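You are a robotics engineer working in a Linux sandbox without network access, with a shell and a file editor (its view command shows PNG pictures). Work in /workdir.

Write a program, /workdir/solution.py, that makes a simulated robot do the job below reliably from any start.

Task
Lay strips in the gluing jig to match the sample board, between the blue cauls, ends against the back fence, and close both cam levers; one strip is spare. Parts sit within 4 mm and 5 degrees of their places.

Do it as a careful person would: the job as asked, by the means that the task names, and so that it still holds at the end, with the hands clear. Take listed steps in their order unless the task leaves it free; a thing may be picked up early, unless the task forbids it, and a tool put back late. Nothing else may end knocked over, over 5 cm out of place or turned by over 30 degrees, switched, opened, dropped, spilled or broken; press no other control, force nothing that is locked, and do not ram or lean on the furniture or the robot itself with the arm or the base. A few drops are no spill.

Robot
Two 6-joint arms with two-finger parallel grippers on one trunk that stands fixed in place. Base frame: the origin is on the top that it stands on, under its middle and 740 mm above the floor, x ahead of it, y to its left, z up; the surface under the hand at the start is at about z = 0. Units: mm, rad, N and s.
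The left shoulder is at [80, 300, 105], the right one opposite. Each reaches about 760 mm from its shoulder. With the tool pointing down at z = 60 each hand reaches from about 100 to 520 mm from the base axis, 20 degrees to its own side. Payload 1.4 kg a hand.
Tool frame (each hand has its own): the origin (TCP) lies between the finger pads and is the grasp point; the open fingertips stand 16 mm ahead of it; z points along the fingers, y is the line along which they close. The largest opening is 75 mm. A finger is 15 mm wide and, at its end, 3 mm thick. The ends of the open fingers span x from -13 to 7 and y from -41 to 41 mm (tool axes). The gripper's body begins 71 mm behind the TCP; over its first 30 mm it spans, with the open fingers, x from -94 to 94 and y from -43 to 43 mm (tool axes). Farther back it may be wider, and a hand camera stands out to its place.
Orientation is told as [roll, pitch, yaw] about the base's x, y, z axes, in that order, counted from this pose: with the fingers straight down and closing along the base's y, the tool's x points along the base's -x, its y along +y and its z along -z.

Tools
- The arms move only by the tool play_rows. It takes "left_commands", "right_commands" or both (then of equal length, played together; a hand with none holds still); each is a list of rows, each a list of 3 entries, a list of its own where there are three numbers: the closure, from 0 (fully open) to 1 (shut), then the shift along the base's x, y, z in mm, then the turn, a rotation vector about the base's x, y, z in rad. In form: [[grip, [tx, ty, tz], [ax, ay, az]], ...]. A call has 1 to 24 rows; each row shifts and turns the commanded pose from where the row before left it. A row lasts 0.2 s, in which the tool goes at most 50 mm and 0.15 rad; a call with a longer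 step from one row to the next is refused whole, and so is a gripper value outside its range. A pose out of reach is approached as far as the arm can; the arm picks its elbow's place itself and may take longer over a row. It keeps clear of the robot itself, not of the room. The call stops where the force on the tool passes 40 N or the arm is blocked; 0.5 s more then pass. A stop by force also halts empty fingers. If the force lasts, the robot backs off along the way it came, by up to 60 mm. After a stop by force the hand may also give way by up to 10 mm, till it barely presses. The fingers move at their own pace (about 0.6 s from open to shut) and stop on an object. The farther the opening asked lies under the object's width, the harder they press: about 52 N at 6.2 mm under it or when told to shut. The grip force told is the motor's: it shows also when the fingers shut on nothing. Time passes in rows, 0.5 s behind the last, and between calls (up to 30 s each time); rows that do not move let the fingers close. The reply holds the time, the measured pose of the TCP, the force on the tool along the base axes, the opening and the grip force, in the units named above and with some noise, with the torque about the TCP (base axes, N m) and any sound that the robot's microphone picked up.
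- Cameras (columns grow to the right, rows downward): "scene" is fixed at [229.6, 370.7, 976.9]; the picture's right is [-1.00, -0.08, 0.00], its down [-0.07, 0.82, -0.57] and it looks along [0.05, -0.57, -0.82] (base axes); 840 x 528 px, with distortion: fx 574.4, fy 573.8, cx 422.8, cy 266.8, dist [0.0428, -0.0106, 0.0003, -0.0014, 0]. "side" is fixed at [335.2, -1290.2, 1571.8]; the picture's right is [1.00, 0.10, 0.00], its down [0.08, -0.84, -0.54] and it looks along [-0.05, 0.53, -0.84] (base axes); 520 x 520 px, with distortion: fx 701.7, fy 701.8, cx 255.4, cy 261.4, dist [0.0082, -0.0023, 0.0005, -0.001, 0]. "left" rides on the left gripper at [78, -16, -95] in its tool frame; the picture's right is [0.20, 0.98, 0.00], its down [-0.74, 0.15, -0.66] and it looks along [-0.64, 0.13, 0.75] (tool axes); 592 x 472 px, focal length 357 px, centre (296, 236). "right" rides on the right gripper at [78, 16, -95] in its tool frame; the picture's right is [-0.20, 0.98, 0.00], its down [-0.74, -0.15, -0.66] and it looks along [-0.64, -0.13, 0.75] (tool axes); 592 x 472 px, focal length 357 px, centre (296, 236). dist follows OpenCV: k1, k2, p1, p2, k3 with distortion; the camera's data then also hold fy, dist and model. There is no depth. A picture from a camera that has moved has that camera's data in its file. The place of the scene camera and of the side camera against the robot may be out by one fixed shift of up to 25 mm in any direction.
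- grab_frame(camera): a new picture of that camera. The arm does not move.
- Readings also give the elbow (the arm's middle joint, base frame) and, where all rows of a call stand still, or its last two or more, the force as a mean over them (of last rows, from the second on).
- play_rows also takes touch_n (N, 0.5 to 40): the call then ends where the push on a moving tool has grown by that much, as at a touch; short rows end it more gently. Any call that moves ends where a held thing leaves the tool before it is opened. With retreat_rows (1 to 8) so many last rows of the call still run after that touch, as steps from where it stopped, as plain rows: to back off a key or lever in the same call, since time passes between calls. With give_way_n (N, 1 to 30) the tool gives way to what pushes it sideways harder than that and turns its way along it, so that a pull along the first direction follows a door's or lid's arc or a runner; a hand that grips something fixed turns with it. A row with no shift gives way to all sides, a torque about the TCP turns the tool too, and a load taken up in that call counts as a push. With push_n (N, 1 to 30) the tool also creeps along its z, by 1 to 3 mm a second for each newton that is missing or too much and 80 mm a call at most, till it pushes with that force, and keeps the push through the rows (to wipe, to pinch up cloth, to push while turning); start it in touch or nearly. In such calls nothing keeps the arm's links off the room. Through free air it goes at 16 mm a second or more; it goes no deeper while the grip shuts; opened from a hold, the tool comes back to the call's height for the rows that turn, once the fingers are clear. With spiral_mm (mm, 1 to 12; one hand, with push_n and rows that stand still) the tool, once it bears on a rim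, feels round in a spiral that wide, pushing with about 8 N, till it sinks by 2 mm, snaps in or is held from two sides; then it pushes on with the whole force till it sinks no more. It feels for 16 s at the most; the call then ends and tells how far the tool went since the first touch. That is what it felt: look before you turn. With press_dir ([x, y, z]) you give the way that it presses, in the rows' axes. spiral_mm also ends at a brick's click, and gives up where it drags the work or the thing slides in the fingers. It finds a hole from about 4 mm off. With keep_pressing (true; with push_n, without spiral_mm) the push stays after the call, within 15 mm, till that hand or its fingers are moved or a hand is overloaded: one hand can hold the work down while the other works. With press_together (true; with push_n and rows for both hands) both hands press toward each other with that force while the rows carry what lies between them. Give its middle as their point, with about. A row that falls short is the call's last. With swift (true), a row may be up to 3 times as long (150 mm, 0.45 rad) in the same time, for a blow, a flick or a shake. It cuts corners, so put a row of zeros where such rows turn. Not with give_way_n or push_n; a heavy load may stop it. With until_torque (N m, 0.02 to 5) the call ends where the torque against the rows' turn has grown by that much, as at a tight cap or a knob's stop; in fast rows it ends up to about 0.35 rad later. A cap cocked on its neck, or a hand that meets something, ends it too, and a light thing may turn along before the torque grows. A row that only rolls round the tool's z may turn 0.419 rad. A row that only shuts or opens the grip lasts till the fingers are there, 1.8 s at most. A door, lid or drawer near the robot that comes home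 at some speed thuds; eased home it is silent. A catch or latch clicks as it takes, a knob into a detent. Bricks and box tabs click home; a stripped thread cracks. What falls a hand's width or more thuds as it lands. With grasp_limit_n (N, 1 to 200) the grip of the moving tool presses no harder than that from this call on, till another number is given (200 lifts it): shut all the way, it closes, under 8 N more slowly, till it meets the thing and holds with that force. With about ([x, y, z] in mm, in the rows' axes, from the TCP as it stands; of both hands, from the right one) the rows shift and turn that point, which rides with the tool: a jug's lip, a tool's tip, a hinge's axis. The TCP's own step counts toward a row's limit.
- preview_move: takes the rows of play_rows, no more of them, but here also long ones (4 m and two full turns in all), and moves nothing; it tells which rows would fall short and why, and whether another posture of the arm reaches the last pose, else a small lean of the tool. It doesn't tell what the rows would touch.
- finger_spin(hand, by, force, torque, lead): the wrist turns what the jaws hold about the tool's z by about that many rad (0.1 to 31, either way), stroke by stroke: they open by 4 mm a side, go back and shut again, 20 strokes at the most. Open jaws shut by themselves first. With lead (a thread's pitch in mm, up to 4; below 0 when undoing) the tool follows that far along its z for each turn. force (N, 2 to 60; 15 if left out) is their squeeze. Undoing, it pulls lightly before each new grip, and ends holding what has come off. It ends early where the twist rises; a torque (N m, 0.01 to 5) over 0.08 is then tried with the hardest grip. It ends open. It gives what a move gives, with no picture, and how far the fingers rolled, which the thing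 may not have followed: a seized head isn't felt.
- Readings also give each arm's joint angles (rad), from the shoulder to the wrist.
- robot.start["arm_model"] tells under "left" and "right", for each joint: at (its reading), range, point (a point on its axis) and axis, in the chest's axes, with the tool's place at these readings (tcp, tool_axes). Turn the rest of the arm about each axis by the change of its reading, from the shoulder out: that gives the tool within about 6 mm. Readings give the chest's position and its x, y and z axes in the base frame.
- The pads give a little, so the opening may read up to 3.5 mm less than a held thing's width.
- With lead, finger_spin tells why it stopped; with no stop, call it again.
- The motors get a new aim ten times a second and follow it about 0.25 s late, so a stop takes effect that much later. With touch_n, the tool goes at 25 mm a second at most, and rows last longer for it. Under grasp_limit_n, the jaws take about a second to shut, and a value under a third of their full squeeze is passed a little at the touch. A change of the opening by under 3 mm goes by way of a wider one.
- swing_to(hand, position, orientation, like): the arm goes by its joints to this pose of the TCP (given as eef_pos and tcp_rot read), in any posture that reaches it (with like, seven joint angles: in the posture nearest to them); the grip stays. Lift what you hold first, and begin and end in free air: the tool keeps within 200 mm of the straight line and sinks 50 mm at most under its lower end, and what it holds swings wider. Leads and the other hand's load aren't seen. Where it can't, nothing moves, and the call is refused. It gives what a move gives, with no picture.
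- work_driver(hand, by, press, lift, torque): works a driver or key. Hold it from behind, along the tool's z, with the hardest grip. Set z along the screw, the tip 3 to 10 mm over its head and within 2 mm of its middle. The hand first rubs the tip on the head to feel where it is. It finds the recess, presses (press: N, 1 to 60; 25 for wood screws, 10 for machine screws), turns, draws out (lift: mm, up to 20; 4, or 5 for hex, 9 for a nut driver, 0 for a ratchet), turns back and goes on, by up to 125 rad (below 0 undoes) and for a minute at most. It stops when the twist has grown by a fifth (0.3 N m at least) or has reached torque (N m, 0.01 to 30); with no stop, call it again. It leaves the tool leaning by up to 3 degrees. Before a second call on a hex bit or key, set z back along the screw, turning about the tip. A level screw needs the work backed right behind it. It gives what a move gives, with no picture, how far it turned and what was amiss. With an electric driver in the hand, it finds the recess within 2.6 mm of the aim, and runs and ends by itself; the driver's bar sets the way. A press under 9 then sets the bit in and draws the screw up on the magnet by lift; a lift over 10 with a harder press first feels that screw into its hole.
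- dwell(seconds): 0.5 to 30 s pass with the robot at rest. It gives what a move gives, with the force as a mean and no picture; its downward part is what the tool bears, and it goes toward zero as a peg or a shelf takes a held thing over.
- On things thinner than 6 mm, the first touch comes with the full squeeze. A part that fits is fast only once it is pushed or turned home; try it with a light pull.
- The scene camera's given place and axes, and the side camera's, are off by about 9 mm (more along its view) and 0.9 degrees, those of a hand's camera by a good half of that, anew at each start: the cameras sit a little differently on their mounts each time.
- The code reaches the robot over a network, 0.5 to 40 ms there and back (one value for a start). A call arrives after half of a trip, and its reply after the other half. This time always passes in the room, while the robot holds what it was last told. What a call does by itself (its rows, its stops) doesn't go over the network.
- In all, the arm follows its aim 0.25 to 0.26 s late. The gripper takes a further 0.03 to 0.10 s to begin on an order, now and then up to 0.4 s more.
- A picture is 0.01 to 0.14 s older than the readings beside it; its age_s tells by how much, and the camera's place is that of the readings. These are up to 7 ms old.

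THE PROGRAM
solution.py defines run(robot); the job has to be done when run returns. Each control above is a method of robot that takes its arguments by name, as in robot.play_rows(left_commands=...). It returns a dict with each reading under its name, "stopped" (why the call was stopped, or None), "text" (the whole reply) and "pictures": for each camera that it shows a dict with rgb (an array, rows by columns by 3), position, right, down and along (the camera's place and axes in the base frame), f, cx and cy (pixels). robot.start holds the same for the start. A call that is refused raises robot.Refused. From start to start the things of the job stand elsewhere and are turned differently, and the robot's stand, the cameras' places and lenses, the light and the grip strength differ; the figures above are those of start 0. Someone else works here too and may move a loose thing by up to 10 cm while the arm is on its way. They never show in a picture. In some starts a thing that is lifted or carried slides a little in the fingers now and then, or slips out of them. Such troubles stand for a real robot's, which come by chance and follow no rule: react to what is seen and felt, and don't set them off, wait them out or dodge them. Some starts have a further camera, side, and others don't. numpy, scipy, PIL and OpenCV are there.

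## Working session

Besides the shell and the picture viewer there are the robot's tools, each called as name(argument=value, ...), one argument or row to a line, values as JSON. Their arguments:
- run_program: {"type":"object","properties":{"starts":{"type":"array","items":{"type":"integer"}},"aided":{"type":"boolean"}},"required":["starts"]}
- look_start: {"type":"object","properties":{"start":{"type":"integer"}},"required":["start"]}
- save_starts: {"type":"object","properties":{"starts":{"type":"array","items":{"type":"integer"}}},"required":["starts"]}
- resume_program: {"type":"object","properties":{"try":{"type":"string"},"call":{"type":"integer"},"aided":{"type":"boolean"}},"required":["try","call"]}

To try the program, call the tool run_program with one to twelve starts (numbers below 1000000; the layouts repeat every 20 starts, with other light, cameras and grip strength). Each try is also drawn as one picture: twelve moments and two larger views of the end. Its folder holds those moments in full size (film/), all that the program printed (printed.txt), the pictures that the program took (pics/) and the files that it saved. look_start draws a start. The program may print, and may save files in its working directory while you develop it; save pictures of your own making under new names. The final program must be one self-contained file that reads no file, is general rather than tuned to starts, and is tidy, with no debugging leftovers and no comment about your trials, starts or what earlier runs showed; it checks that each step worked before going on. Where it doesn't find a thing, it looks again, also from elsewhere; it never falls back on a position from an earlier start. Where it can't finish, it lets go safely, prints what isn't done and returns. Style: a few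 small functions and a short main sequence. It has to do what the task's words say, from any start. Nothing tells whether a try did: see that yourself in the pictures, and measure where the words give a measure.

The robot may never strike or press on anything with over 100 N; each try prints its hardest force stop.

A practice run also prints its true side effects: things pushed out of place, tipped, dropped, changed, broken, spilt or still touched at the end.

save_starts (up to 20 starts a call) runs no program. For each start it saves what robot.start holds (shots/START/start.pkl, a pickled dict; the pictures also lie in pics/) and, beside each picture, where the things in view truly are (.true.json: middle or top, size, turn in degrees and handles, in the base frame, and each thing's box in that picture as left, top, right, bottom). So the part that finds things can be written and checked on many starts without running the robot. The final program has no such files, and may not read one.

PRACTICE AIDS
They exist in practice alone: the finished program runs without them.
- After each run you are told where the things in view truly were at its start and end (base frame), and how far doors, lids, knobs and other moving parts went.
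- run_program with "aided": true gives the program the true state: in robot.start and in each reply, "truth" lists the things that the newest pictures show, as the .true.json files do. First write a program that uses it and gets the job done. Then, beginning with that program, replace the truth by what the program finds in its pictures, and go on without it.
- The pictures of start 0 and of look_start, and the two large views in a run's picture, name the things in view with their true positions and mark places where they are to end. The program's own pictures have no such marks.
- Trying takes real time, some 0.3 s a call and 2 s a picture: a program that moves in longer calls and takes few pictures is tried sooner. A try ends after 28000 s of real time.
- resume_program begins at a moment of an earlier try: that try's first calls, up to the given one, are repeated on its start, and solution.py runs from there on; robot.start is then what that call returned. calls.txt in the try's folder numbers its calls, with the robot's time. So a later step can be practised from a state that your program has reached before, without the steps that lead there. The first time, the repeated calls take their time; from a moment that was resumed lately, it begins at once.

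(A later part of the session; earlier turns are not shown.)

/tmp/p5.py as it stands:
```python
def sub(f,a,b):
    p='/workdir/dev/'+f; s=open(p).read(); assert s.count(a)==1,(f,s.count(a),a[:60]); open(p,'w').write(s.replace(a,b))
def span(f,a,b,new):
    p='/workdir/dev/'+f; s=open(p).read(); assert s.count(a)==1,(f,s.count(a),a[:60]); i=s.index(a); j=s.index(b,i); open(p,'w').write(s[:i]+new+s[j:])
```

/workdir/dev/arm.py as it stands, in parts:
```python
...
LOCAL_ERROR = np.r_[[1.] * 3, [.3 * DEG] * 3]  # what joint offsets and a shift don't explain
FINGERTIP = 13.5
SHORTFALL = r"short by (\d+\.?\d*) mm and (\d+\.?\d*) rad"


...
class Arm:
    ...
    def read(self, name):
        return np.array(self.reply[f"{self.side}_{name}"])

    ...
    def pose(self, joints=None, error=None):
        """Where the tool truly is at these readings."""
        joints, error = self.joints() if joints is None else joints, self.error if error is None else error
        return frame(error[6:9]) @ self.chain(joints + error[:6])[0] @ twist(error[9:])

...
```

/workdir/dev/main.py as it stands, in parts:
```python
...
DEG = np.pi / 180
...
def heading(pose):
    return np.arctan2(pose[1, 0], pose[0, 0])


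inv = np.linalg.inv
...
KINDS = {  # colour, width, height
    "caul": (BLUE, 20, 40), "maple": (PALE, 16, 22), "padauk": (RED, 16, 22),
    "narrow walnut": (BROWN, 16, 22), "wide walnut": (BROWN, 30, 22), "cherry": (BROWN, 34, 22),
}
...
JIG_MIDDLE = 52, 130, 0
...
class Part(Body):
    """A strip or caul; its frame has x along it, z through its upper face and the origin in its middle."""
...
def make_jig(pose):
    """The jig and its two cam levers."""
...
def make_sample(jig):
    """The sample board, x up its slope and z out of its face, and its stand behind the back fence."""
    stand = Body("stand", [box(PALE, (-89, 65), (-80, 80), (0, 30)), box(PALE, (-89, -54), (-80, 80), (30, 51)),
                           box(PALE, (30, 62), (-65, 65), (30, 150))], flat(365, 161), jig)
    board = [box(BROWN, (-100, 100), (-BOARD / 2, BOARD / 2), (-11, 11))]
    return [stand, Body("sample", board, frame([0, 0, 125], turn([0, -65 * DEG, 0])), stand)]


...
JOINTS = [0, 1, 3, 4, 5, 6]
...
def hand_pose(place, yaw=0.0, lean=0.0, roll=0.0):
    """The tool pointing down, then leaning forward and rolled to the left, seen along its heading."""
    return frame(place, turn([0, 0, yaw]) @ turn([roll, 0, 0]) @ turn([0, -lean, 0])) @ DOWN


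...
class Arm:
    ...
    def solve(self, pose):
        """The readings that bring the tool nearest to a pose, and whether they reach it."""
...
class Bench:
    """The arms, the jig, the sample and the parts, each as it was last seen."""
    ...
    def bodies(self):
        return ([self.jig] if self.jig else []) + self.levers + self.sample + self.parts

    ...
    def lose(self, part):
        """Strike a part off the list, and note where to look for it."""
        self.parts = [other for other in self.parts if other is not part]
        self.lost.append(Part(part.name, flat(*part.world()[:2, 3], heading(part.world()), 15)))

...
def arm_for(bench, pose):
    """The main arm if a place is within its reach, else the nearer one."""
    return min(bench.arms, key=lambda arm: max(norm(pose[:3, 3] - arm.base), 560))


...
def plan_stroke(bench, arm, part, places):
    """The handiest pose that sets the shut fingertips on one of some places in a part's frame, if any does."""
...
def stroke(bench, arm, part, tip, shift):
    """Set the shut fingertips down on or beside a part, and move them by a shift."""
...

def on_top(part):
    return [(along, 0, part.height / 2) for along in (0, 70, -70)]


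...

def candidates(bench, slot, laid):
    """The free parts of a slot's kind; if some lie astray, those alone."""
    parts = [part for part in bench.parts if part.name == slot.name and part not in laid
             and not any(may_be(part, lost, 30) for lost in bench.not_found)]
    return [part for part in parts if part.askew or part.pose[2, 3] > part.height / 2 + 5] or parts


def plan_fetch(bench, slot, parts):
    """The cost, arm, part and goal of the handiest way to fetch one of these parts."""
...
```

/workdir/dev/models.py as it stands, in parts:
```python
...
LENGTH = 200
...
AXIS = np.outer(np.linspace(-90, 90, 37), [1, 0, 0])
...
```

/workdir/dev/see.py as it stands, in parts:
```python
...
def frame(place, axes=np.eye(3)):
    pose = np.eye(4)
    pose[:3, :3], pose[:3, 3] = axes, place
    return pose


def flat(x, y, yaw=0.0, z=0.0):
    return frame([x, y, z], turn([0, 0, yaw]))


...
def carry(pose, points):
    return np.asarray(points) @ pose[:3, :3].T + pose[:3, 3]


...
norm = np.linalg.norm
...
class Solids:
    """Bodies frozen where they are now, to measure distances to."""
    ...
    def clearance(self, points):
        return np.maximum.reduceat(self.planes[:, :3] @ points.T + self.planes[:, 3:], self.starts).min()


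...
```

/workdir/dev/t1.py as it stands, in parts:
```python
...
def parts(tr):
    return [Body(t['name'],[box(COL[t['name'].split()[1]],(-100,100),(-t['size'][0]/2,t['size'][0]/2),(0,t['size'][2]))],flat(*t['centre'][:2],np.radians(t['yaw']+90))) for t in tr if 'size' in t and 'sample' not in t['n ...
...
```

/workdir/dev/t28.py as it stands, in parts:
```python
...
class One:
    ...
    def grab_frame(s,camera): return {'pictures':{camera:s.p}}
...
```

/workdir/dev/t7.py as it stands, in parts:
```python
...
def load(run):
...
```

View /workdir/runs/035_start316/film.png

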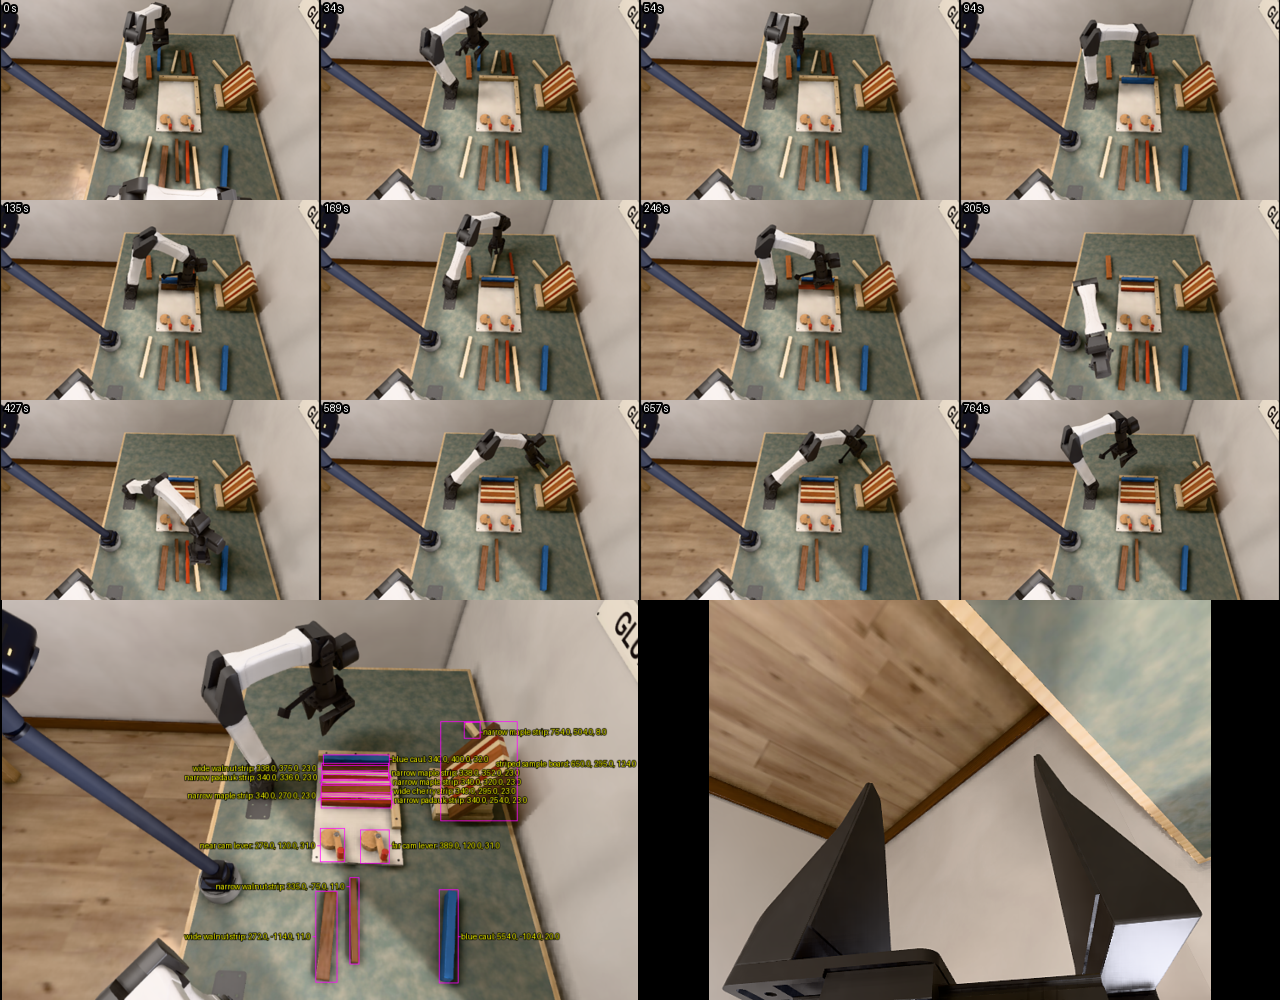

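```bash
cd /workdir; sed -n 318,345p runs/035_start316/calls.txt; cat dev/harness.py; cat dev/drops.py; cat dev/replay.py; cat dev/snap.py
```

```text
318 572.5 s play_rows
319 575.9 s play_rows
320 575.9 s grab_frame
321 580.4 s play_rows
322 580.4 s grab_frame
323 582.4 s play_rows
324 583.3 s play_rows
325 584.3 s play_rows
326 585.4 s play_rows
327 586.3 s play_rows
328 587.2 s play_rows
329 588.1 s play_rows
330 589.3 s play_rows
331 590.2 s play_rows
332 591.1 s play_rows
333 592.2 s play_rows
334 593.7 s play_rows
335 595.2 s play_rows
336 596.8 s play_rows
337 596.8 s grab_frame
338 604.6 s play_rows
339 605.3 s swing_to
340 606.6 s play_rows
341 608.1 s play_rows
342 613.4 s play_rows
343 613.4 s grab_frame
344 622.7 s play_rows
345 622.7 s grab_frame
"""dev harness: logs steps, overlays, est-vs-truth (truth is never used for control)"""
from rec import *
import sys, traceback, functools
ORDER=['caul','wide walnut','maple','padauk','maple','cherry','maple','padauk','maple','wide walnut','caul']
class H: pass
def log(*a):
    H.f.write(f"[{H.robot.n} {H.clock():.0f}s] "+' '.join(str(x) for x in a)+'\n'); H.f.flush()
def kind(n): return [k for k in KINDS if k in n][0]
def note_truth(tr):
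    if not tr: return
    for t in tr:
        if 'pivot' in t: H.lev[t['name']]=t
    H.tr=tr
def X(b):
    "true base frame -> my frame"
    piv=H.lev['near cam lever']['pivot']; return b.jig.pose@inv(flat(*piv[:2]))
def compare(b):
    tr=H.robot.last.get('truth') if H.robot.last else None
    if not tr or not b.jig: return ''
    note_truth(tr)
    if 'near cam lever' not in H.lev: return ''
    T=[t for t in tr if 'size' in t and 'sample' not in t['name']]; out=[]; miss=[]; x=X(b); used=set()
    for t in T:
        c=carry(x,t['centre']); tp=x@flat(*t['centre'][:2],(t['yaw']+90)*DEG,t['centre'][2])
        if not b.parts: break
        p=min(b.parts,key=lambda p:norm(p.world()[:3,3]-c)); l=inv(tp)@p.world(); e=np.r_[l[:3,3],(heading(l)/DEG+90)%180-90]
        if norm(e[:3])>40: miss.append(f"{kind(t['name'])[:6]}{np.round(t['centre']).astype(int).tolist()}".replace(' ','')); continue
        bad=abs(e[0])>4 or abs(e[1])>3 or abs(e[2])>3 or abs(e[3])>2 or p.name!=kind(t['name']) or t.get('tilt',0)>3
        bad=bad and (p.seated or norm(e[:3])>8 or p.name!=kind(t['name']) or t.get('tilt',0)>3)
        if bad or p.parent is not None or p is H.cur: out.append(f"{'*' if p is H.cur else ''}{kind(t['name'])}{'' if p.name==kind(t['name']) else '!='+p.name}{np.round(e,1).tolist()}"+(f" tilt{t['tilt']}/{np.arccos(min(1,abs(p.world()[2,1 if p.on_side else 2])))/DEG:.0f}" if t.get('tilt',0)>1 or p.askew or p.on_side else ''))
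    lv=[round(t['now']) for t in H.lev.values()]; new=[m for m in miss if m not in H.miss]; H.miss+=new
    return '; '.join(out).replace(', ',',')+(' lev '+str(lv) if any(lv) else '')+(' MISS '+' '.join(new) if new else '')
def wrap(mod,name,desc):
    f=getattr(mod,name)
    def g(*a,**k):
        log('>',name,desc(*a,**k)); return f(*a,**k)
    setattr(mod,name,g)
def where(b,p): return f"{p.name} {np.round(p.world()[:3,3]).astype(int).tolist()} {heading(p.world())/DEG:.0f}"
def cur(p): H.cur=p; return p
def install():
    if getattr(M,'_inst',0): return
    M._inst=1
    init=Bench.__init__
    def __init__(s,r): init(s,r); H.bench=s
    Bench.__init__=__init__
    for nm in ('look','survey'):
        def mk(nm,f):
            def g(s,a,*r,**k):
                p=a.pose() if nm=='look' else None; n0=list(s.parts); t=time.process_time(); v=f(s,a,*r,**k); t=time.process_time()-t; H.k+=1; H.view=v
                if v is None: log(nm,'None'); return v
                if nm=='look': pic=H.robot.last['pictures'][a.side]; v.snap=(cv2.imencode('.png',pic['rgb'][:405])[1],{k:pic[k] for k in('f','cx','cy')},v.camera.pose,v.fingers.pose,float(a.read('width')))
                cv2.imwrite(f'o{H.k:03}.jpg',draw(v,s.bodies()+([v.fingers] if nm=='look' else [])),[1,88])
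                d=np.round(between(p,a.pose())*[1,1,1,57,57,57],1).tolist() if nm=='look' else a
                sup=np.round(v.outline.support(*v.outline.bodies[:-1]),2).tolist() if nm=='look' else ''
                log(f"{nm} o{H.k:03} {t:.1f}s",d,sup,*[f"-({where(s,q)})" for q in n0 if q not in s.parts],*[f"+({where(s,q)})" for q in s.parts if q not in n0],'|',compare(s)); return v
            return g
        setattr(Bench,nm,mk(nm,getattr(Bench,nm)))
    wrap(M,'pick',lambda b,a,p,*r:a.side+' '+where(b,cur(p)))
    wrap(M,'stroke',lambda b,a,p,t,sh:a.side+' '+where(b,cur(p))+str(np.round(sh))+' at '+str(np.round((inv(p.pose)@t@frame([0,0,13.5]))[:3,3]))+' z %.2f'%t[2,2])
    for nm in ('push_sideways',):
        if hasattr(M,nm): wrap(M,nm,lambda b,a,p,s,*r:cur(p).name+' '+str(np.round(offset(p,s),1)))
    for nm in ('lay','swing_step','recover','set_aside','hand_over','hunt','work_free'):
        if hasattr(M,nm): wrap(M,nm,lambda *r,**k:'')
    rl=M.relocate
    def relocate(v,b,p,*a,**k):
        o=p.pose; r=rl(v,b,p,*a,**k)
        if r: log('RELOC',p.name,np.round(between(o,p.pose)*[1,1,1,57,57,57]))
        return r
    M.relocate=relocate
    fs=M.find_stray
    def find_stray(vs,b,name,g):
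        t=time.process_time(); p,seen=fs(vs,b,name,g); t=time.process_time()-t; H.cur=p
        H.bench.parts.append(p); c=compare(H.bench); H.bench.parts.remove(p)
        log('STRAY %.1fs'%t,where(b,p),'side' if p.on_side else '',np.round(p.pose[2,:3],2).tolist(),'seen',seen,'|',c)
        cv2.imwrite(f'o{H.k:03}s.jpg',draw(vs[-1],b+[p,vs[-1].fingers]),[1,88])
        pickle.dump(([v.snap for v in vs],[(x.name,x.world(),getattr(x,'on_side',0)) for x in b],name,g,H.robot.last.get('truth'),X(H.bench) if H.lev else None),open(f's{H.k:03}.pkl','wb'))
        return p,seen
    M.find_stray=find_stray
    rlv=M.read_lever
    def read_lever(v,b,l):
        r=rlv(v,b,l); log('LEVER',r,'%.0f'%(lever_angle(l)/DEG),'%d %.2f'%fit(v,b,[l.loosen(degrees=(0,0,.1))]).support(l)); return r
    M.read_lever=read_lever
    rs=M.read_sample
    def read_sample(v,b):
        r=rs(v,b); log('SAMPLE %.0f'%r[0],r[1]==ORDER[1:-1]); return r
    M.read_sample=read_sample
    pg=M.approach
    def approach(b,a,p,g):
        H.cur=p; r=pg(b,a,p,g); l=inv(p.pose)@r; v=H.view
        log('GRASP back %.0f lean %.0f roll %.0f open %.0f j3 %.0f'%(-l[0,3],np.arcsin(l[0,2])/DEG,np.arcsin(l[1,2])/DEG,a.opening-p.width,a.solve(r)[0][2]/DEG),p.name,round(v.outline.support(p)[1],2),'fill %.2f'%cover(v,v.outline.bodies,p,[p.colour])[0]); return r
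    M.approach=approach
    def pr(*a): log('PRINT',*a); H.prints.append(' '.join(map(str,a)))
    M.print=pr
def verdict(robot):
    T=[]
    for c in H.bench.fixed_cameras:
        tr=robot.grab_frame(camera=c).get('truth'); note_truth(tr)
        for t in tr or []:
            if 'size' in t and all(norm(np.subtract(t['centre'],u['centre']))>1 for u in T): T.append(t)
    if not T: return
    piv=H.lev['near cam lever']['pivot']; y=piv[1]+276; out=[]; ok=True
    for n in ORDER:
        w=KINDS[n][1]; c=np.array([piv[0]+52,y-w/2,12+KINDS[n][2]/2]); y-=w
        t=min([t for t in T if n in t['name']] or T,key=lambda t:norm(c-t['centre'])); e=t['centre']-c; a=t['yaw']%180-90
        out.append(f"{e[0]:.0f},{e[1]:.0f}"+(f",z{e[2]:.0f}" if abs(e[2])>1 else '')+(f",a{a:.0f}" if a else '')); ok&=norm(e)<4 and abs(a)<5
    lv=[round(t['now']) for t in H.lev.values()]
    print('VERDICT','OK' if ok and min(lv)>90 else 'FAIL',*out,lv)
def run(robot,main=None):
    install(); H.robot=robot=Rec(robot); H.f=open('log.txt','w'); H.k=0; H.lev={}; H.cur=None; H.prints=[]; H.miss=[]
    H.clock=lambda:next((r['clock'] for _,_,r in robot.log[::-1] if 'clock' in r),0)
    note_truth(robot.start.get('truth')); t=time.time()
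    try: (main or M.run)(robot)
    except Exception: s=traceback.format_exc(); log(s); print(s[-500:])
    print(' / '.join(H.prints)[-400:]); print(f'{robot.n} calls {H.clock():.0f}s real {time.time()-t:.0f}s')
    pickle.dump(robot.log,open('log.pkl','wb')); verdict(robot)
"""dev: stages drops (opens the fingers at a random moment of a carry) to practise the recovery"""
import harness
from harness import *
rng=np.random.default_rng(int(time.time()*1000)%100000+os.getpid())
S=dict(left=None,count=0,next=True)
def run(robot):
    play=Arm.play
    def staged(s,aims,**k):
        if s.held is not None and S['left'] is not None and s.opening==0 and len(aims)>0:
            poses=[s.chain(a)[0][:3,3] for a in [s.aim,*aims]]
            if S['left']>=len(aims): S['left']-=len(aims)
            else:
                n=S['left']; S['left']=None
                if n: play(s,aims[:n])
                log('DROP',s.held.name,np.round(s.held.world()[:3,3]).tolist())
                s.opening=s.held.width+12; play(s,aims[n:n+2]); s.sync(); s.opening=0
                raise Setback('staged drop')
        play(s,aims,**k)
    Arm.play=staged
    pk=M.pick
    def pick(b,a,p,g):
        pk(b,a,p,g); S['count']+=1
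        if S['count']%3==0 and S['count']<20: S['left']=int(rng.integers(3,26))
    M.pick=pick
    lg=M.let_go
    def let_go(*a): S['left']=None; lg(*a)
    M.let_go=let_go
    harness.run(robot)
"""dev: feeds a try's recorded replies to the program as it was then (python3 replay.py RUN [main.py dir]); dumps the bench at the end"""
import sys,os,glob,json,pickle,re
os.environ['OMP_NUM_THREADS']=os.environ['OPENBLAS_NUM_THREADS']='1'
import numpy as np,cv2
import main as M
from main import *
np.set_printoptions(precision=1,suppress=True,linewidth=170)
def pic(f):
    d=json.load(open(f[:-3]+'json')); d['rgb']=cv2.imread(f)[...,::-1].copy(); return d
class End(Exception): pass
class Replay:
    class Refused(Exception): pass
    def __init__(s,run,last=10**9):
        s.D=f'/workdir/runs/{run}/'; s.L=pickle.load(open(s.D+'log.pkl','rb')); s.n=0; s.last=last
        F=sorted(glob.glob(s.D+'pics/*.png'),key=lambda f:int(os.path.basename(f).split('_')[0]))
        s.F=[f for f in F if not os.path.basename(f).startswith('000')]
        k=int(run.split('start')[1]); s.start=pickle.load(open(f'/workdir/shots/{k%20}/start.pkl','rb'))
        own=f'/workdir/shots/{k}/start.pkl'
        if os.path.exists(own): s.start=pickle.load(open(own,'rb'))
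        else: print('no own start')
        s.drops=[int(m[1]) for m in re.finditer(r'\[(\d+) \d+s\] DROP',open(s.D+'log.txt').read())]
    def __getattr__(s,name):
        def g(**kw):
            if s.n>=min(s.last,len(s.L)): raise End
            n,k,r=s.L[s.n]; s.n+=1; r=dict(r)
            assert n==name,(s.n,n,name)
            if n=='grab_frame':
                f=s.F.pop(0); assert kw['camera'] in f; r['pictures']={kw['camera']:pic(f)}
            return r
        return g
def replay(run,last=10**9):
    r=Replay(run,last); play=Arm.play; B=[]
    def staged(s,aims,**k):
        if s.held is not None and s.opening==0 and (r.n in r.drops or r.n+1 in r.drops):
            n=0
            if r.n+1 in r.drops:
                tot=np.sum([row[1] for row in r.L[r.n][1][s.side+'_commands']],0)
                e=[norm(s.chain(a)[0][:3,3]-s.chain(s.aim)[0][:3,3]-tot) for a in aims]; n=int(np.argmin(e))+1
                play(s,aims[:n])
            r.drops.remove(r.n)
            s.opening=s.held.width+12; play(s,aims[n:n+2]); s.sync(); s.opening=0
            raise Setback('staged drop')
        play(s,aims,**k)
    Arm.play=staged
    init=Bench.__init__
    def __init__(s,r): init(s,r); B.append(s)
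    Bench.__init__=__init__
    try: M.run(r)
    except End: pass
    Arm.play=play
    b=B[0]; b.robot=None
    for a in b.arms: a.robot=None
    pickle.dump(b,open(f'/tmp/bench_{run}.pkl','wb')); print('at',r.n)
    return b
if __name__=='__main__': replay(sys.argv[1],*map(int,sys.argv[2:]))
"""dev: replays a try and saves the bench before each look (python3 snap.py RUN LAST [trouble])"""
from replay import *
import replay as RP
run,last=sys.argv[1],int(sys.argv[2]); S=[]
if len(sys.argv)>3:
    T=dict(blind=3,lays=0,part=None); fj=M.find_jig
    def find_jig(v):
        T['blind']-=1
        return fj(v) if T['blind']<0 else None
    M.find_jig=find_jig; lw=M.lower
    def lower(b,a,g):
        lw(b,a,g); T['lays']+=1
        if T['lays']==5: T['part']=a.held
        if a.held is T['part']: a.held.pose=a.held.pose@frame([0,0,13])
    M.lower=lower
lk=Bench.look
def look(b,a,at=None,also=(),search=False):
    r=b.robot; b.robot=None
    for x in b.arms: x.robot=None
    blob=pickle.dumps((b,a,at,also,search)); b.robot=r
    for x in b.arms: x.robot=r
    if r.n<len(r.L): S.append(dict(n=r.n+1,blob=blob,file=r.F[0],truth=r.L[r.n][2].get('truth'),caller=sys._getframe(1).f_code.co_name,up=sys._getframe(2).f_code.co_name,up2=sys._getframe(3).f_code.co_name))
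    return lk(b,a,at,also,search)
Bench.look=look
try: RP.replay(run,last)
except AssertionError as e: print('diverged',e)
pickle.dump(S,open(f'/tmp/snap_{run}.pkl','wb')); print(run,len(S))
```

```bash
cd /workdir; cp solution.py /tmp/solution_v7.py; cp solution.py dev/solution_v7.py; cat > solution.py <<'EOF'
def run(robot):
    print({k: robot.start[k] for k in ("left_eef_pos", "left_tcp_rot", "left_width") if k in robot.start})
    for cam in ("left", "scene"):
        r = robot.grab_frame(camera=cam)
        for t in r.get("truth") or []:
            c = t.get("centre")
            if c and (c[0] > 480 and c[1] > 200):
                print(cam, {k: v for k, v in t.items() if k in ("name", "centre", "yaw", "tilt", "size")})
EOF
```

```text
(no output)
```

resume_program(
  try="035_start316",
  call=337,
  aided=true,
)

```text
start 316: the program ran to its end; ended at 596 s after 2 calls; force stops 0; side effects: gj strip4 is still touched; picture: runs/036_start316/film.png
truly, at the start (base frame, mm): blue caul middle [215.0, 602.0, 20.0], turned 2.0 degrees; wide walnut strip middle [272.0, -114.0, 11.0], turned -4.0 degrees; narrow maple strip middle [321.0, 585.0, 11.0], turned -9.0 degrees; narrow padauk strip middle [385.0, -81.0, 11.0], turned -1.0 degrees; narrow maple strip middle [625.0, 508.0, 11.0], turned 26.0 degrees; wide cherry strip middle [150.0, 528.0, 11.0], turned 6.0 degrees; narrow maple strip middle [186.0, -66.0, 11.0], turned -8.0 degrees; narrow padauk strip middle [435.0, 566.0, 11.0], turned 4.0 degrees; narrow maple strip middle [424.0, -111.0, 11.0], turned 3.0 degrees; wide walnut strip middle [381.0, 590.0, 11.0], turned 3.0 degrees; blue caul middle [554.0, -104.0, 20.0], turned 169.0 degrees; narrow walnut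 strip middle [335.0, -75.0, 11.0], turned 1.0 degrees; far cam lever middle [389.0, 120.0, 31.0], turned to 0.0 degrees (shut 0.0, open 100.0); near cam lever middle [279.0, 120.0, 31.0], turned to 0.0 degrees (shut 0.0, open 100.0)
truly, at the end (base frame, mm): blue caul middle [340.0, 400.0, 32.0], turned -90.0 degrees; wide walnut strip middle [272.0, -114.0, 11.0], turned -4.0 degrees; narrow maple strip middle [339.0, 352.0, 23.0], turned -90.0 degrees; narrow padauk strip middle [340.0, 254.0, 23.0], turned 90.0 degrees; narrow maple strip middle [623.0, 506.0, 52.0], turned 26.0 degrees; wide cherry strip middle [340.0, 295.0, 23.0], turned -90.0 degrees; narrow maple strip middle [340.0, 320.0, 23.0], turned 90.0 degrees; narrow padauk strip middle [340.0, 336.0, 23.0], turned -90.0 degrees; narrow maple strip middle [340.0, 270.0, 23.0], turned 90.0 degrees; wide walnut strip middle [338.0, 375.0, 23.0], turned -90.0 degrees; blue caul middle [554.0, -104.0, 20.0], turned 169.0 degrees; striped sample board middle [653.0, 295.0, 125.0], turned -90.0 degrees; narrow walnut strip middle [335.0, -75.0, 11.0], turned 1.0 degrees
truly, parts that move: far cam lever turns from 0 (shut) to 100 (open) degrees: 0 at the start, 0 to 0 on the way, 0 at the end; near cam lever turns from 0 (shut) to 100 (open) degrees: 0 at the start, 0 to 0 on the way, 0 at the end
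{'left_eef_pos': [609.6, 520.6, 59.9], 'left_tcp_rot': [-0.522, -0.036, 2.014], 'left_width': 15.2}
left {'name': 'narrow maple strip', 'centre': [623.0, 506.0, 52.0], 'size': [16.0, 200.0, 22.0], 'yaw': 26.0, 'tilt': 31}
left {'name': 'striped sample board', 'centre': [653.0, 295.0, 125.0], 'size': [190.0, 200.0, 22.0], 'yaw': -90.0, 'tilt': 65}
scene {'name': 'narrow maple strip', 'centre': [623.0, 506.0, 52.0], 'size': [16.0, 200.0, 22.0], 'yaw': 26.0, 'tilt': 31}
scene {'name': 'striped sample board', 'centre': [653.0, 295.0, 125.0], 'size': [190.0, 200.0, 22.0], 'yaw': -90.0, 'tilt': 65}
```

resume_program(
  try="035_start316",
  call=345,
  aided=true,
)

```text
start 316: the program ran to its end; ended at 627 s after 2 calls; force stops 0; side effects: none; picture: runs/037_start316/film.png
truly, at the start (base frame, mm): blue caul middle [215.0, 602.0, 20.0], turned 2.0 degrees; wide walnut strip middle [272.0, -114.0, 11.0], turned -4.0 degrees; narrow maple strip middle [321.0, 585.0, 11.0], turned -9.0 degrees; narrow padauk strip middle [385.0, -81.0, 11.0], turned -1.0 degrees; narrow maple strip middle [625.0, 508.0, 11.0], turned 26.0 degrees; wide cherry strip middle [150.0, 528.0, 11.0], turned 6.0 degrees; narrow maple strip middle [186.0, -66.0, 11.0], turned -8.0 degrees; narrow padauk strip middle [435.0, 566.0, 11.0], turned 4.0 degrees; narrow maple strip middle [424.0, -111.0, 11.0], turned 3.0 degrees; wide walnut strip middle [381.0, 590.0, 11.0], turned 3.0 degrees; blue caul middle [554.0, -104.0, 20.0], turned 169.0 degrees; narrow walnut strip middle [335.0, -75.0, 11.0], turned 1.0 degrees; far cam lever middle [389.0, 120.0, 31.0], turned to 0.0 degrees (shut 0.0, open 100.0); near cam lever middle [279.0, 120.0, 31.0], turned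 to 0.0 degrees (shut 0.0, open 100.0)
truly, at the end (base frame, mm): blue caul middle [340.0, 400.0, 32.0], turned -90.0 degrees; wide walnut strip middle [272.0, -114.0, 11.0], turned -4.0 degrees; narrow maple strip middle [339.0, 352.0, 23.0], turned -90.0 degrees; narrow padauk strip middle [340.0, 254.0, 23.0], turned 90.0 degrees; narrow maple strip middle [623.0, 496.0, 8.0], turned 31.0 degrees; wide cherry strip middle [340.0, 295.0, 23.0], turned -90.0 degrees; narrow maple strip middle [340.0, 320.0, 23.0], turned 90.0 degrees; narrow padauk strip middle [340.0, 336.0, 23.0], turned -90.0 degrees; narrow maple strip middle [340.0, 270.0, 23.0], turned 90.0 degrees; wide walnut strip middle [338.0, 375.0, 23.0], turned -90.0 degrees; blue caul middle [554.0, -104.0, 20.0], turned 169.0 degrees; striped sample board middle [652.0, 295.0, 125.0], turned -90.0 degrees; narrow walnut strip middle [335.0, -75.0, 11.0], turned 1.0 degrees
truly, parts that move: far cam lever turns from 0 (shut) to 100 (open) degrees: 0 at the start, 0 to 0 on the way, 0 at the end; near cam lever turns from 0 (shut) to 100 (open) degrees: 0 at the start, 0 to 0 on the way, 0 at the end
{'left_eef_pos': [540.9, 546.0, 86.5], 'left_tcp_rot': [0.038, -0.576, -0.166], 'left_width': 75.0}
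left {'name': 'narrow maple strip', 'centre': [623.0, 496.0, 8.0], 'size': [16.0, 200.0, 22.0], 'yaw': 31.0, 'tilt': 90}
left {'name': 'striped sample board', 'centre': [652.0, 295.0, 125.0], 'size': [190.0, 200.0, 22.0], 'yaw': -90.0, 'tilt': 64}
scene {'name': 'narrow maple strip', 'centre': [623.0, 496.0, 8.0], 'size': [16.0, 200.0, 22.0], 'yaw': 31.0, 'tilt': 90}
scene {'name': 'striped sample board', 'centre': [652.0, 295.0, 125.0], 'size': [190.0, 200.0, 22.0], 'yaw': -90.0, 'tilt': 64}
```

```bash
cd /workdir; cp dev/solution_v7.py solution.py; cd dev; grep -l "work_free\|plan_stroke" *.py; for f in t30.py t31.py t32.py t33.py fartest.py rec.py trouble.py steps.py; do echo "== $f"; cat $f; done; ls /workdir/shots | tr '\n' ' '; ls /tmp/*.pkl
```

```text
fartest.py
harness.py
main.py
skills.py
solution_v7.py
== t30.py
from t28 import *
ims=[]
for run,ns in (('029_start268',(385,388,403)),('031_start276',(98,155,159))):
  S=pickle.load(open(f'/tmp/snap_{run}.pkl','rb'))
  for n in ns:
    s=[s for s in S if s['n']==n][0]; im=cv2.imread(s['file']); im=(255*(im/255.)**.6).astype(np.uint8); cv2.line(im,(0,405),(60,405),(0,0,255)); ims.append(im)
    b,a,at,*_=pickle.loads(s['blob']); print(n,a.side,a.read('width'),at.pose[:3,3])
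cv2.imwrite('/workdir/view/a.png',np.vstack([np.hstack(ims[:3]),np.hstack(ims[3:])]))
== t31.py
from t28 import *
A=[];ims=[]
for run in ('029_start268','031_start276','031_start277'):
  S=pickle.load(open(f'/tmp/snap_{run}.pkl','rb')); seen=set()
  for s in S:
    if s['caller']!='check_hold': continue
    b,a,at,*_=pickle.loads(s['blob'])
    if a.side in seen: continue
    seen.add(a.side); im=cv2.imread(s['file']); C=a.camera.pose
    def px(p): c=carry(inv(C),p); return 357.2*c[:2]/c[2]+[295.5,235.5]
    print(run,a.side,C[:3,3],[px(p).round() for p in ([8.3,0,-56.4],[8.3,0,-60],[12,0,-60])])
    im=(255*(im/255.)**.6).astype(np.uint8)
    for P,c in (((8.3,-56.4),(0,0,255)),((8.3,-60),(0,255,0)),((8.3,-63),(255,0,0))):
        for y in range(-30,31,3): cv2.circle(im,tuple(px([P[0],y,P[1]]).round().astype(int)),1,c,-1)
    ims.append(im[300:])
  del S
cv2.imwrite('/workdir/view/a.png',np.vstack([np.hstack(ims[k:k+2]) for k in range(0,len(ims)-1,2)]))
== t32.py
from t28 import *
run=sys.argv[1]; S=pickle.load(open(f'/tmp/snap_{run}.pkl','rb')); R={}
for s in S:
    at=pickle.loads(s['blob'])[2]
    if at is None or at.askew or (run[-3:]=='268' and s['n']>392) or s['caller'] not in('check_hold','approach'): continue
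    out=[]
    for near in (0,200):
        M.NEAR=near; e0,e,sup=go(s,PIV[run],1+(s['caller']=='check_hold')); out.append(np.r_[e,sup[1]])
    if norm(out[0][:3]-out[1][:3])>2.5: print(s['n'],s['caller'],at.name,e0,*out)
    if norm(e0[:3])<9: R.setdefault(s['caller'],[]).append(out)
np.set_printoptions(precision=2)
for k,v in R.items(): v=np.array(v); print(run,k,len(v),'rms',np.sqrt(np.nanmean(v**2,0)).tolist().__repr__()[:0],np.sqrt(np.nanmean(v**2,0)),'mean',np.nanmean(v,0))
== t33.py
from t28 import *
for run in sys.argv[1:]:
    S=pickle.load(open(f'/tmp/snap_{run}.pkl','rb')); carry_=None
    for s in S:
        b,a,at,also,search=pickle.loads(s['blob'])
        if s['up2']!='hand_over' or s['caller']!='approach': carry_=None; continue
        e0=err(b,at,s['truth'],PIV[run])
        if carry_ is None: at.doubt=np.zeros((6,6)); at.unsettle(3)
        else:
            if carry_[0][:3,0]@at.pose[:3,0]<0: at.pose,at.doubt=carry_; at.turn_frame([0,0,np.pi])
            else: at.pose,at.doubt=carry_
        at.unsettle(2.5); b.robot=One(s['file']); v=b.look(a,at,also,False); carry_=at.pose,at.doubt
        print(run,s['n'],at.name,'old before',e0,'new after',err(b,at,s['truth'],PIV[run]),'%.2f'%v.outline.support(at)[1])
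    del S
== fartest.py
"""dev: pushes"""
import harness
from harness import *
def main(robot):
    b=Bench(robot); set_up(b); slots=make_slots(b.jig,study_sample(b)); a=b.arms[0]
    def step(f,*args):
        try: f(*args)
        except (Setback,Unfinished) as e:
            log('SETBACK',e); recover(b)
    def tidy():
        while b.lost: step(M.hunt,b,b.lost.pop())
    P=sorted([p for p in b.parts if 'narrow' not in p.name and norm(p.pose[:3,3]-a.base)<640],key=lambda p:-norm(p.pose[:3,3]-a.base))
    for p in (P[0],P[1],P[-1],P[len(P)//2]):
        step(lambda: M.look_over(b,arm_for(b,p.pose),p.pose,at=p.unsettle(2.5)))
        if p in b.parts: step(M.work_free,b,p); tidy()
    withdraw(b)
def run(robot): harness.run(robot,main)
== rec.py
"""dev helpers: logging robot, overlays"""
import os,pickle,time,numpy as np,cv2
cv2.setNumThreads(1)
import main as M
from main import *
np.set_printoptions(precision=1,suppress=True,linewidth=170)
class Rec:
    def __init__(s,robot):
        s.r=robot; s.start=robot.start; s.Refused=robot.Refused; s.log=[]; s.truth={t['name']+str(i):t for i,t in enumerate(robot.start.get('truth',[]))}; s.n=0; s.last=None
    def __getattr__(s,name):
        f=getattr(s.r,name)
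        def g(**kw):
            r=f(**kw); s.n+=1
            if name=='grab_frame': s.last=r
            s.log.append((name,kw,{k:v for k,v in r.items() if k not in('pictures',)})); return r
        return g
def draw(v,bodies,z=1):
    im=cv2.resize(v.rgb[...,::-1].astype(np.uint8),None,fx=z,fy=z,interpolation=cv2.INTER_CUBIC); o=Outline(v,bodies,4)
    for k in o.pixels: cv2.circle(im,tuple((((k+.5)*z-.5)*16).astype(int)),8,(0,255,0),-1,cv2.LINE_AA,4)
    return im
def truth_parts(tr,jig):
    piv=[t for t in tr if t['name']=='near cam lever'][0]['pivot']; X=jig.pose@inv(flat(*piv[:2])); out=[]
    for t in tr:
        if 'size' in t and 'sample' not in t['name']:
            n=[k for k in KINDS if k in t['name']][0]; out.append(Part(n,X@flat(*t['centre'][:2],(t['yaw']+90)*DEG,t['centre'][2])))
    return out
== trouble.py
"""dev: staged drops, a jig that isn't seen at first, and a wrong estimate of one held part"""
import drops
from harness import *
T=dict(blind=3,lays=0,part=None)
def run(robot):
    fj=M.find_jig
    def find_jig(v):
        T['blind']-=1
        return fj(v) if T['blind']<0 else None
    M.find_jig=find_jig
    lw=M.lower
    def lower(b,a,g):
        lw(b,a,g); T['lays']+=1
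        if T['lays']==5: T['part']=a.held
        if a.held is T['part']: a.held.pose=a.held.pose@frame([0,0,13]); log('FAKE')
    M.lower=lower
    drops.run(robot)
== steps.py
import sys,re
a,b=(int(sys.argv[2]),int(sys.argv[3])) if len(sys.argv)>3 else (0,9999)
full=len(sys.argv)>4
for l in open(f'/workdir/runs/{sys.argv[1]}/log.txt'):
    m=re.match(r'\[(\d+) \d+s\] (.*)',l)
    if not m or not a<=int(m[1])<=b: continue
    t=m[2].replace('narrow walnut','nw').replace('wide walnut','ww').replace(', ',',').replace('the commanded pose is now the measured one','')
    if t.startswith(('look','survey')):
        if full: print(m[1],re.sub(r' \d+\.\ds \[.*?\]','',t,count=1)[:200])
        elif '+(' in t or '-(' in t: print(m[1],t[:9],*re.findall(r'[+-]\(.*?\)',t))
    elif full or not t.startswith(('GRASP','> lay','> recover','> push')): print(m[1],t[:230])
0 1 10 100 101 102 103 104 105 106 107 108 109 11 110 111 112 113 114 115 116 117 118 119 12 120 121 122 123 124 125 126 127 128 129 13 130 131 132 133 134 135 136 137 138 139 14 15 16 17 18 19 2 244 268 276 277 280 283 3 4 5 6 7 8 9 /tmp/bench_027_start244.pkl
/tmp/bench_029_start268.pkl
/tmp/bench_031_start276.pkl
/tmp/bench_031_start277.pkl
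```

```bash
cd /workdir/dev; cat > /tmp/wf.py <<'EOF'
exec(open('/tmp/p5.py').read())
span('skills.py','def on_top(part):','def candidates(','''def on_top(part, alongs=(0, 70, -70)):
    return [(along, 0, part.height / 2) for along in alongs]


def behind(part, way, along):
    """Places from which a part can be pushed one way, in its own frame."""
    return [-way * (np.array([LENGTH, part.width, 0]) / 2 + gap) + [along * abs(way[1]), 0, 12 - part.height / 2]
            for gap in (13, 27)]


def pushed(part, way, along, mm):
    """Where a part comes to lie when a place along it is moved one way; moved sideways off its middle, it swings."""
    if along * way[1] == 0:
        return part.pose @ frame(mm * way)
    radius = np.copysign(np.hypot(along, LENGTH / 2), along)
    return part.pose @ flat(along - radius, 0, np.arctan(mm * way[1] / radius)) @ flat(radius - along, 0)


def freeing_strokes(bench, arm, part):
    """Each stroke that is free and keeps a part in reach: its cost, its places, its way and where the part ends."""
    obstacles = Solids([body for body in [bench.posts] + bench.bodies() if body is not part])
    for way, along in product(np.r_[np.eye(3)[:2], -np.eye(3)[:2]], (0, 70, -70)):
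        poses = [pushed(part, way, along, mm) for mm in (0, 15, 30, 50)]
        room = [min(obstacles.clearance(carry(pose, AXIS * 1.1 + [0, 0, 2])) - part.width / 2, 14) for pose in poses]
        away = [norm(carry(pose, AXIS * .7) - arm.base, axis=1).min() for pose in poses]
        if min(room) > min(room[0], 0) - 3 and away[-1] < max(away[0], EASY_REACH):
            cost = max(away[-1], 380) / 3 + max(away[-1], EASY_REACH) - sum(room) + abs(along) / 20
            yield cost, behind(part, way, along), way, poses[-1]
            yield cost + 25, on_top(part, [along]), way, poses[-1]


def work_free(bench, part):
    """Push or drag a part that can't be grasped to where it has more room or is nearer; true if there is a way."""
    arm, bench.misses = arm_for(bench, part.pose), 0
    for _, places, way, end in sorted(freeing_strokes(bench, arm, part), key=lambda plan: plan[0]):
        for tip in plan_stroke(bench, arm, part, places):
            stroke(bench, arm, part, tip, 62 * part.pose[:3, :3] @ way * [1, 1, 0])
            part.pose = end
            bench.lose(part)
            return True
    return False


''')
sub('arm.py','''FINGERTIP = 13.5
''','''FINGERTIP = 13.5
EASY_REACH = 480
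''')
EOF
python3 /tmp/wf.py; python3 - <<'EOF'
D='/workdir/dev/'
open(D+'main.py','w').write(''.join(open(D+f).read() for f in ('see.py','models.py','arm.py','bench.py','skills.py')))
EOF
cat t28.py; ls /workdir/shots/16/pics; python3 -c "
import json; d=json.load(open('/workdir/shots/16/pics/000_scene.true.json')); print(str(d)[:900])"
```

```text
import sys,pickle,time
from replay import *
cv2.setNumThreads(1)
PIV={'031_start276':(288,134),'031_start277':(288,134),'029_start268':(188,-416),'031_start283':(288,-316),'031_start280':(288,-416)}
class One:
    def __init__(s,f): s.p=pic(f)
    def grab_frame(s,camera): return {'pictures':{camera:s.p}}
def err(b,p,tr,piv):
    x=b.jig.pose@inv(flat(*piv)); T=[t for t in tr if 'size' in t and p.name.split()[-1] in t['name']]
    if not T: return np.full(4,np.nan)
    t=min(T,key=lambda t:norm(carry(x,t['centre'])-p.world()[:3,3])); tp=x@flat(*t['centre'][:2],(t['yaw']+90)*DEG,t['centre'][2])
    l=inv(tp)@p.world(); return np.r_[l[:3,3],(heading(l)/DEG+90)%180-90]
def go(s,piv,reps,fix=False):
    b,a,at,also,search=pickle.loads(s['blob']); b.robot=One(s['file']); e0=err(b,at,s['truth'],piv)
    for k in range(reps):
        if k: at.loosen((3,.4,1.5),(.7,2,.4)) if at.parent else at.unsettle(2.5)
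        v=b.look(a,at,also,False)
    return e0,err(b,at,s['truth'],piv),v.outline.support(at) if at in v.outline.bodies else (0,0)
if __name__=='__main__':
  for run in sys.argv[1].split(','):
    S=pickle.load(open(f'/tmp/snap_{run}.pkl','rb')); lo,hi=map(int,sys.argv[2:4])
    for s in S:
        if not lo<=s['n']<=hi or pickle.loads(s['blob'])[2] is None: continue
        out=[]
        for near,gap in ((0,8),(200,8),(200,14)):
            M.NEAR,M.GAP=near,gap; e0,e,sup=go(s,PIV[run],3); out.append(f'{np.round(e[:3],1)} {sup[1]:.2f}')
        print(s['n'],s['caller'],s['up2'],np.round(e0[:3],1),'->',*out,flush=True)
000_left.json
000_left.png
000_left.true.json
000_right.json
000_right.png
000_right.true.json
000_scene.json
000_scene.png
000_scene.true.json
000_side.json
000_side.png
000_side.true.json
{'time_s': 0.0, 'things': [{'name': 'blue caul', 'centre': [215.0, 602.0, 20.0], 'size': [20.0, 200.0, 40.0], 'yaw': 2.0, 'tilt': 0, 'foot_top_z': [0.0, 40.0], 'box': [318, 136, 351, 195]}, {'name': 'wide walnut strip', 'centre': [272.0, -114.0, 11.0], 'size': [30.0, 200.0, 22.0], 'yaw': -4.0, 'tilt': 0, 'foot_top_z': [0.0, 22.0], 'box': [461, 363, 504, 438]}, {'name': 'narrow maple strip', 'centre': [321.0, 585.0, 11.0], 'size': [16.0, 200.0, 22.0], 'yaw': -9.0, 'tilt': 0, 'foot_top_z': [0.0, 22.0], 'box': [368, 131, 390, 190]}, {'name': 'narrow padauk strip', 'centre': [385.0, -81.0, 11.0], 'size': [16.0, 200.0, 22.0], 'yaw': -1.0, 'tilt': 0, 'foot_top_z': [0.0, 22.0], 'box': [512, 329, 579, 439]}, {'name': 'narrow maple strip', 'centre': [625.0, 508.0, 11.0], 'size': [16.0, 200.0, 22.0], 'yaw': 26.0, 'tilt': 0, 'foot_top_z': [0.0, 22.0], 'box': [472, 127, 533, 164]}, {'name': 'wide ch
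```

```bash
cd /workdir/dev; cat > t34.py <<'EOF'
"""offline: parts dropped or moved near their places; does planning get to a grasp?"""
import sys,os,json,glob,pickle,time
os.environ['OMP_NUM_THREADS']=os.environ['OPENBLAS_NUM_THREADS']='1'
import main as M
from main import *
np.set_printoptions(precision=0,suppress=True,linewidth=170)
PIV={0:(288,-416),2:(288,-266),3:(288,-316),9:(288,-316),7:(238,-366),11:(238,-366),15:(238,-366),8:(188,-416),14:(238,184)}
PIV.update({k:(288,-366) for k in (1,4,5,10,12,13)}); PIV.update({k:(288,134) for k in (6,16,17,18,19)})
class R: pass
def make(k):
    r=R(); r.start=pickle.load(open(f'/workdir/shots/{k}/start.pkl','rb')); b=Bench(r)
    b.jig,*b.levers=make_jig(flat(*PIV[k%20])); b.sample=make_sample(b.jig)
    b.arms.sort(key=lambda a:norm(carry(b.jig.pose,JIG_MIDDLE)-a.base))
    for a in b.arms:
        q=a.solve(flat(*a.base[:2],35*DEG*np.sign(a.base[1]))@hand_pose([200,0,175],0,7*DEG))[0]; j=np.zeros(7); j[JOINTS]=q
        a.reply=dict(a.reply,**{a.side+'_joint angles':j})
    T={}
    for f in glob.glob(f'/workdir/shots/{k}/pics/*.true.json'):
        for t in json.load(open(f))['things']:
            if 'size' in t and 'sample' not in t['name']: T[tuple(t['centre'])]=t
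    b.parts=[Part([n for n in KINDS if n in t['name']][0],flat(*t['centre'][:2],(t['yaw']+90)*DEG,t['centre'][2])) for t in T.values()]
    return b
if __name__=='__main__':
  rng=np.random.default_rng(1); S=[]
  M.stroke=lambda b,a,p,t,sh:S.append((a.side[0],(inv(p.pose)@t@frame([0,0,13.5]))[:3,3].round().astype(int).tolist(),(sh@p.pose[:3,:3]).round().astype(int).tolist()[:2],round(np.arccos(-t[2,2])/DEG)))
  for k in map(int,sys.argv[1].split(',')):
    b=make(k); P=list(b.parts); m=b.arms[0]
    for p0 in sorted(P,key=lambda p:-norm(p.pose[:3,3]-m.base))[:2]:
      for mode in ('side','side','moved'):
        for _ in range(50):
            d=rng.normal(size=2); d=d*14 if mode=='side' else d/norm(d)*80
            p=Part(p0.name,np.eye(4),on_side=mode=='side'); p.pose=flat(*(p0.pose[:2,3]+d),heading(p0.pose)+rng.normal()*8*DEG,p.height/2)
            b.parts=[q for q in P if q is not p0]
            if Solids(b.bodies()).clearance(carry(p.pose,AXIS*1.1))>p.width/2: break
        b.parts.append(p); slot=Part(p.name,b.jig.pose@flat(52,104,0,23)); S.clear(); d0=norm(p.pose[:3,3]-m.base); at=p.pose[:2,3]; res='LOOP'; t=time.time()
        for n in range(5):
            cost,arm,_,_=plan_fetch(b,slot,[p])
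            if cost<np.inf: res=f'ok {cost:.0f}'; break
            if not work_free(b,p): res='STUCK'; break
            b.parts.append(p); b.lost=[]
        if S or res[:2]!='ok': print(k,p.name,mode,at,f'd{d0:.0f}',res,S,f'{time.time()-t:.0f}s',flush=True)
EOF
(timeout 560 python3 t34.py 16,0,1,2,3,4,5,6,7,8 > /tmp/a.txt 2>&1 &) ; timeout 560 python3 t34.py 9,10,11,12,13,14,15,17,18,19 > /tmp/b.txt 2>&1; sleep 5; cat /tmp/a.txt /tmp/b.txt
```

```text
16 maple side [629. 508.] d606 ok 26 [('l', [-1, -30, 4], [0, 62], 45)] 2s
16 maple side [615. 506.] d592 ok 16 [('l', [70, -30, 4], [0, 62], 45)] 1s
16 maple moved [705. 513.] d679 STUCK [] 1s
0 maple side [614. -54.] d606 ok 16 [('r', [3, -29, 4], [0, 62], 45)] 1s
0 maple moved [660. -14.] d665 STUCK [] 1s
1 maple side [ 612. -457.] d574 ok 14 [('r', [-1, -29, 4], [0, 62], 45)] 1s
3 maple side [614. 118.] d694 ok 4 [('l', [-1, -29, 4], [0, 62], 45)] 1s
3 maple side [ 637. -441.] d594 ok 15 [('r', [-1, -29, 4], [0, 62], 45)] 1s
3 maple side [ 646. -408.] d596 ok 15 [('r', [-2, -29, 4], [0, 62], 45)] 1s
3 maple moved [ 711. -396.] d658 ok 15 [('r', [68, -26, 1], [0, 62], 45)] 1s
6 maple side [625. -19.] d649 ok 12 [('r', [-69, -30, 4], [0, 62], 45)] 0s
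6 maple side [643.   6.] d653 STUCK [] 1s
6 maple moved [711. -43.] d736 STUCK [] 1s
13 maple side [601.  33.] d635 ok 15 [('l', [-1, -30, 4], [0, 62], 45)] 2s
14 maple moved [413. 618.] d475 ok 4 [('l', [0, -35, 1], [0, 62], 0)] 3s
19 maple side [613. 541.] d603 ok 15 [('l', [3, -29, 4], [0, 62], 45)] 1s
19 maple side [648. 527.] d631 ok 14 [('l', [2, -29, 4], [0, 62], 45), ('l', [2, -29, 4], [0, 62], 45)] 1s
```

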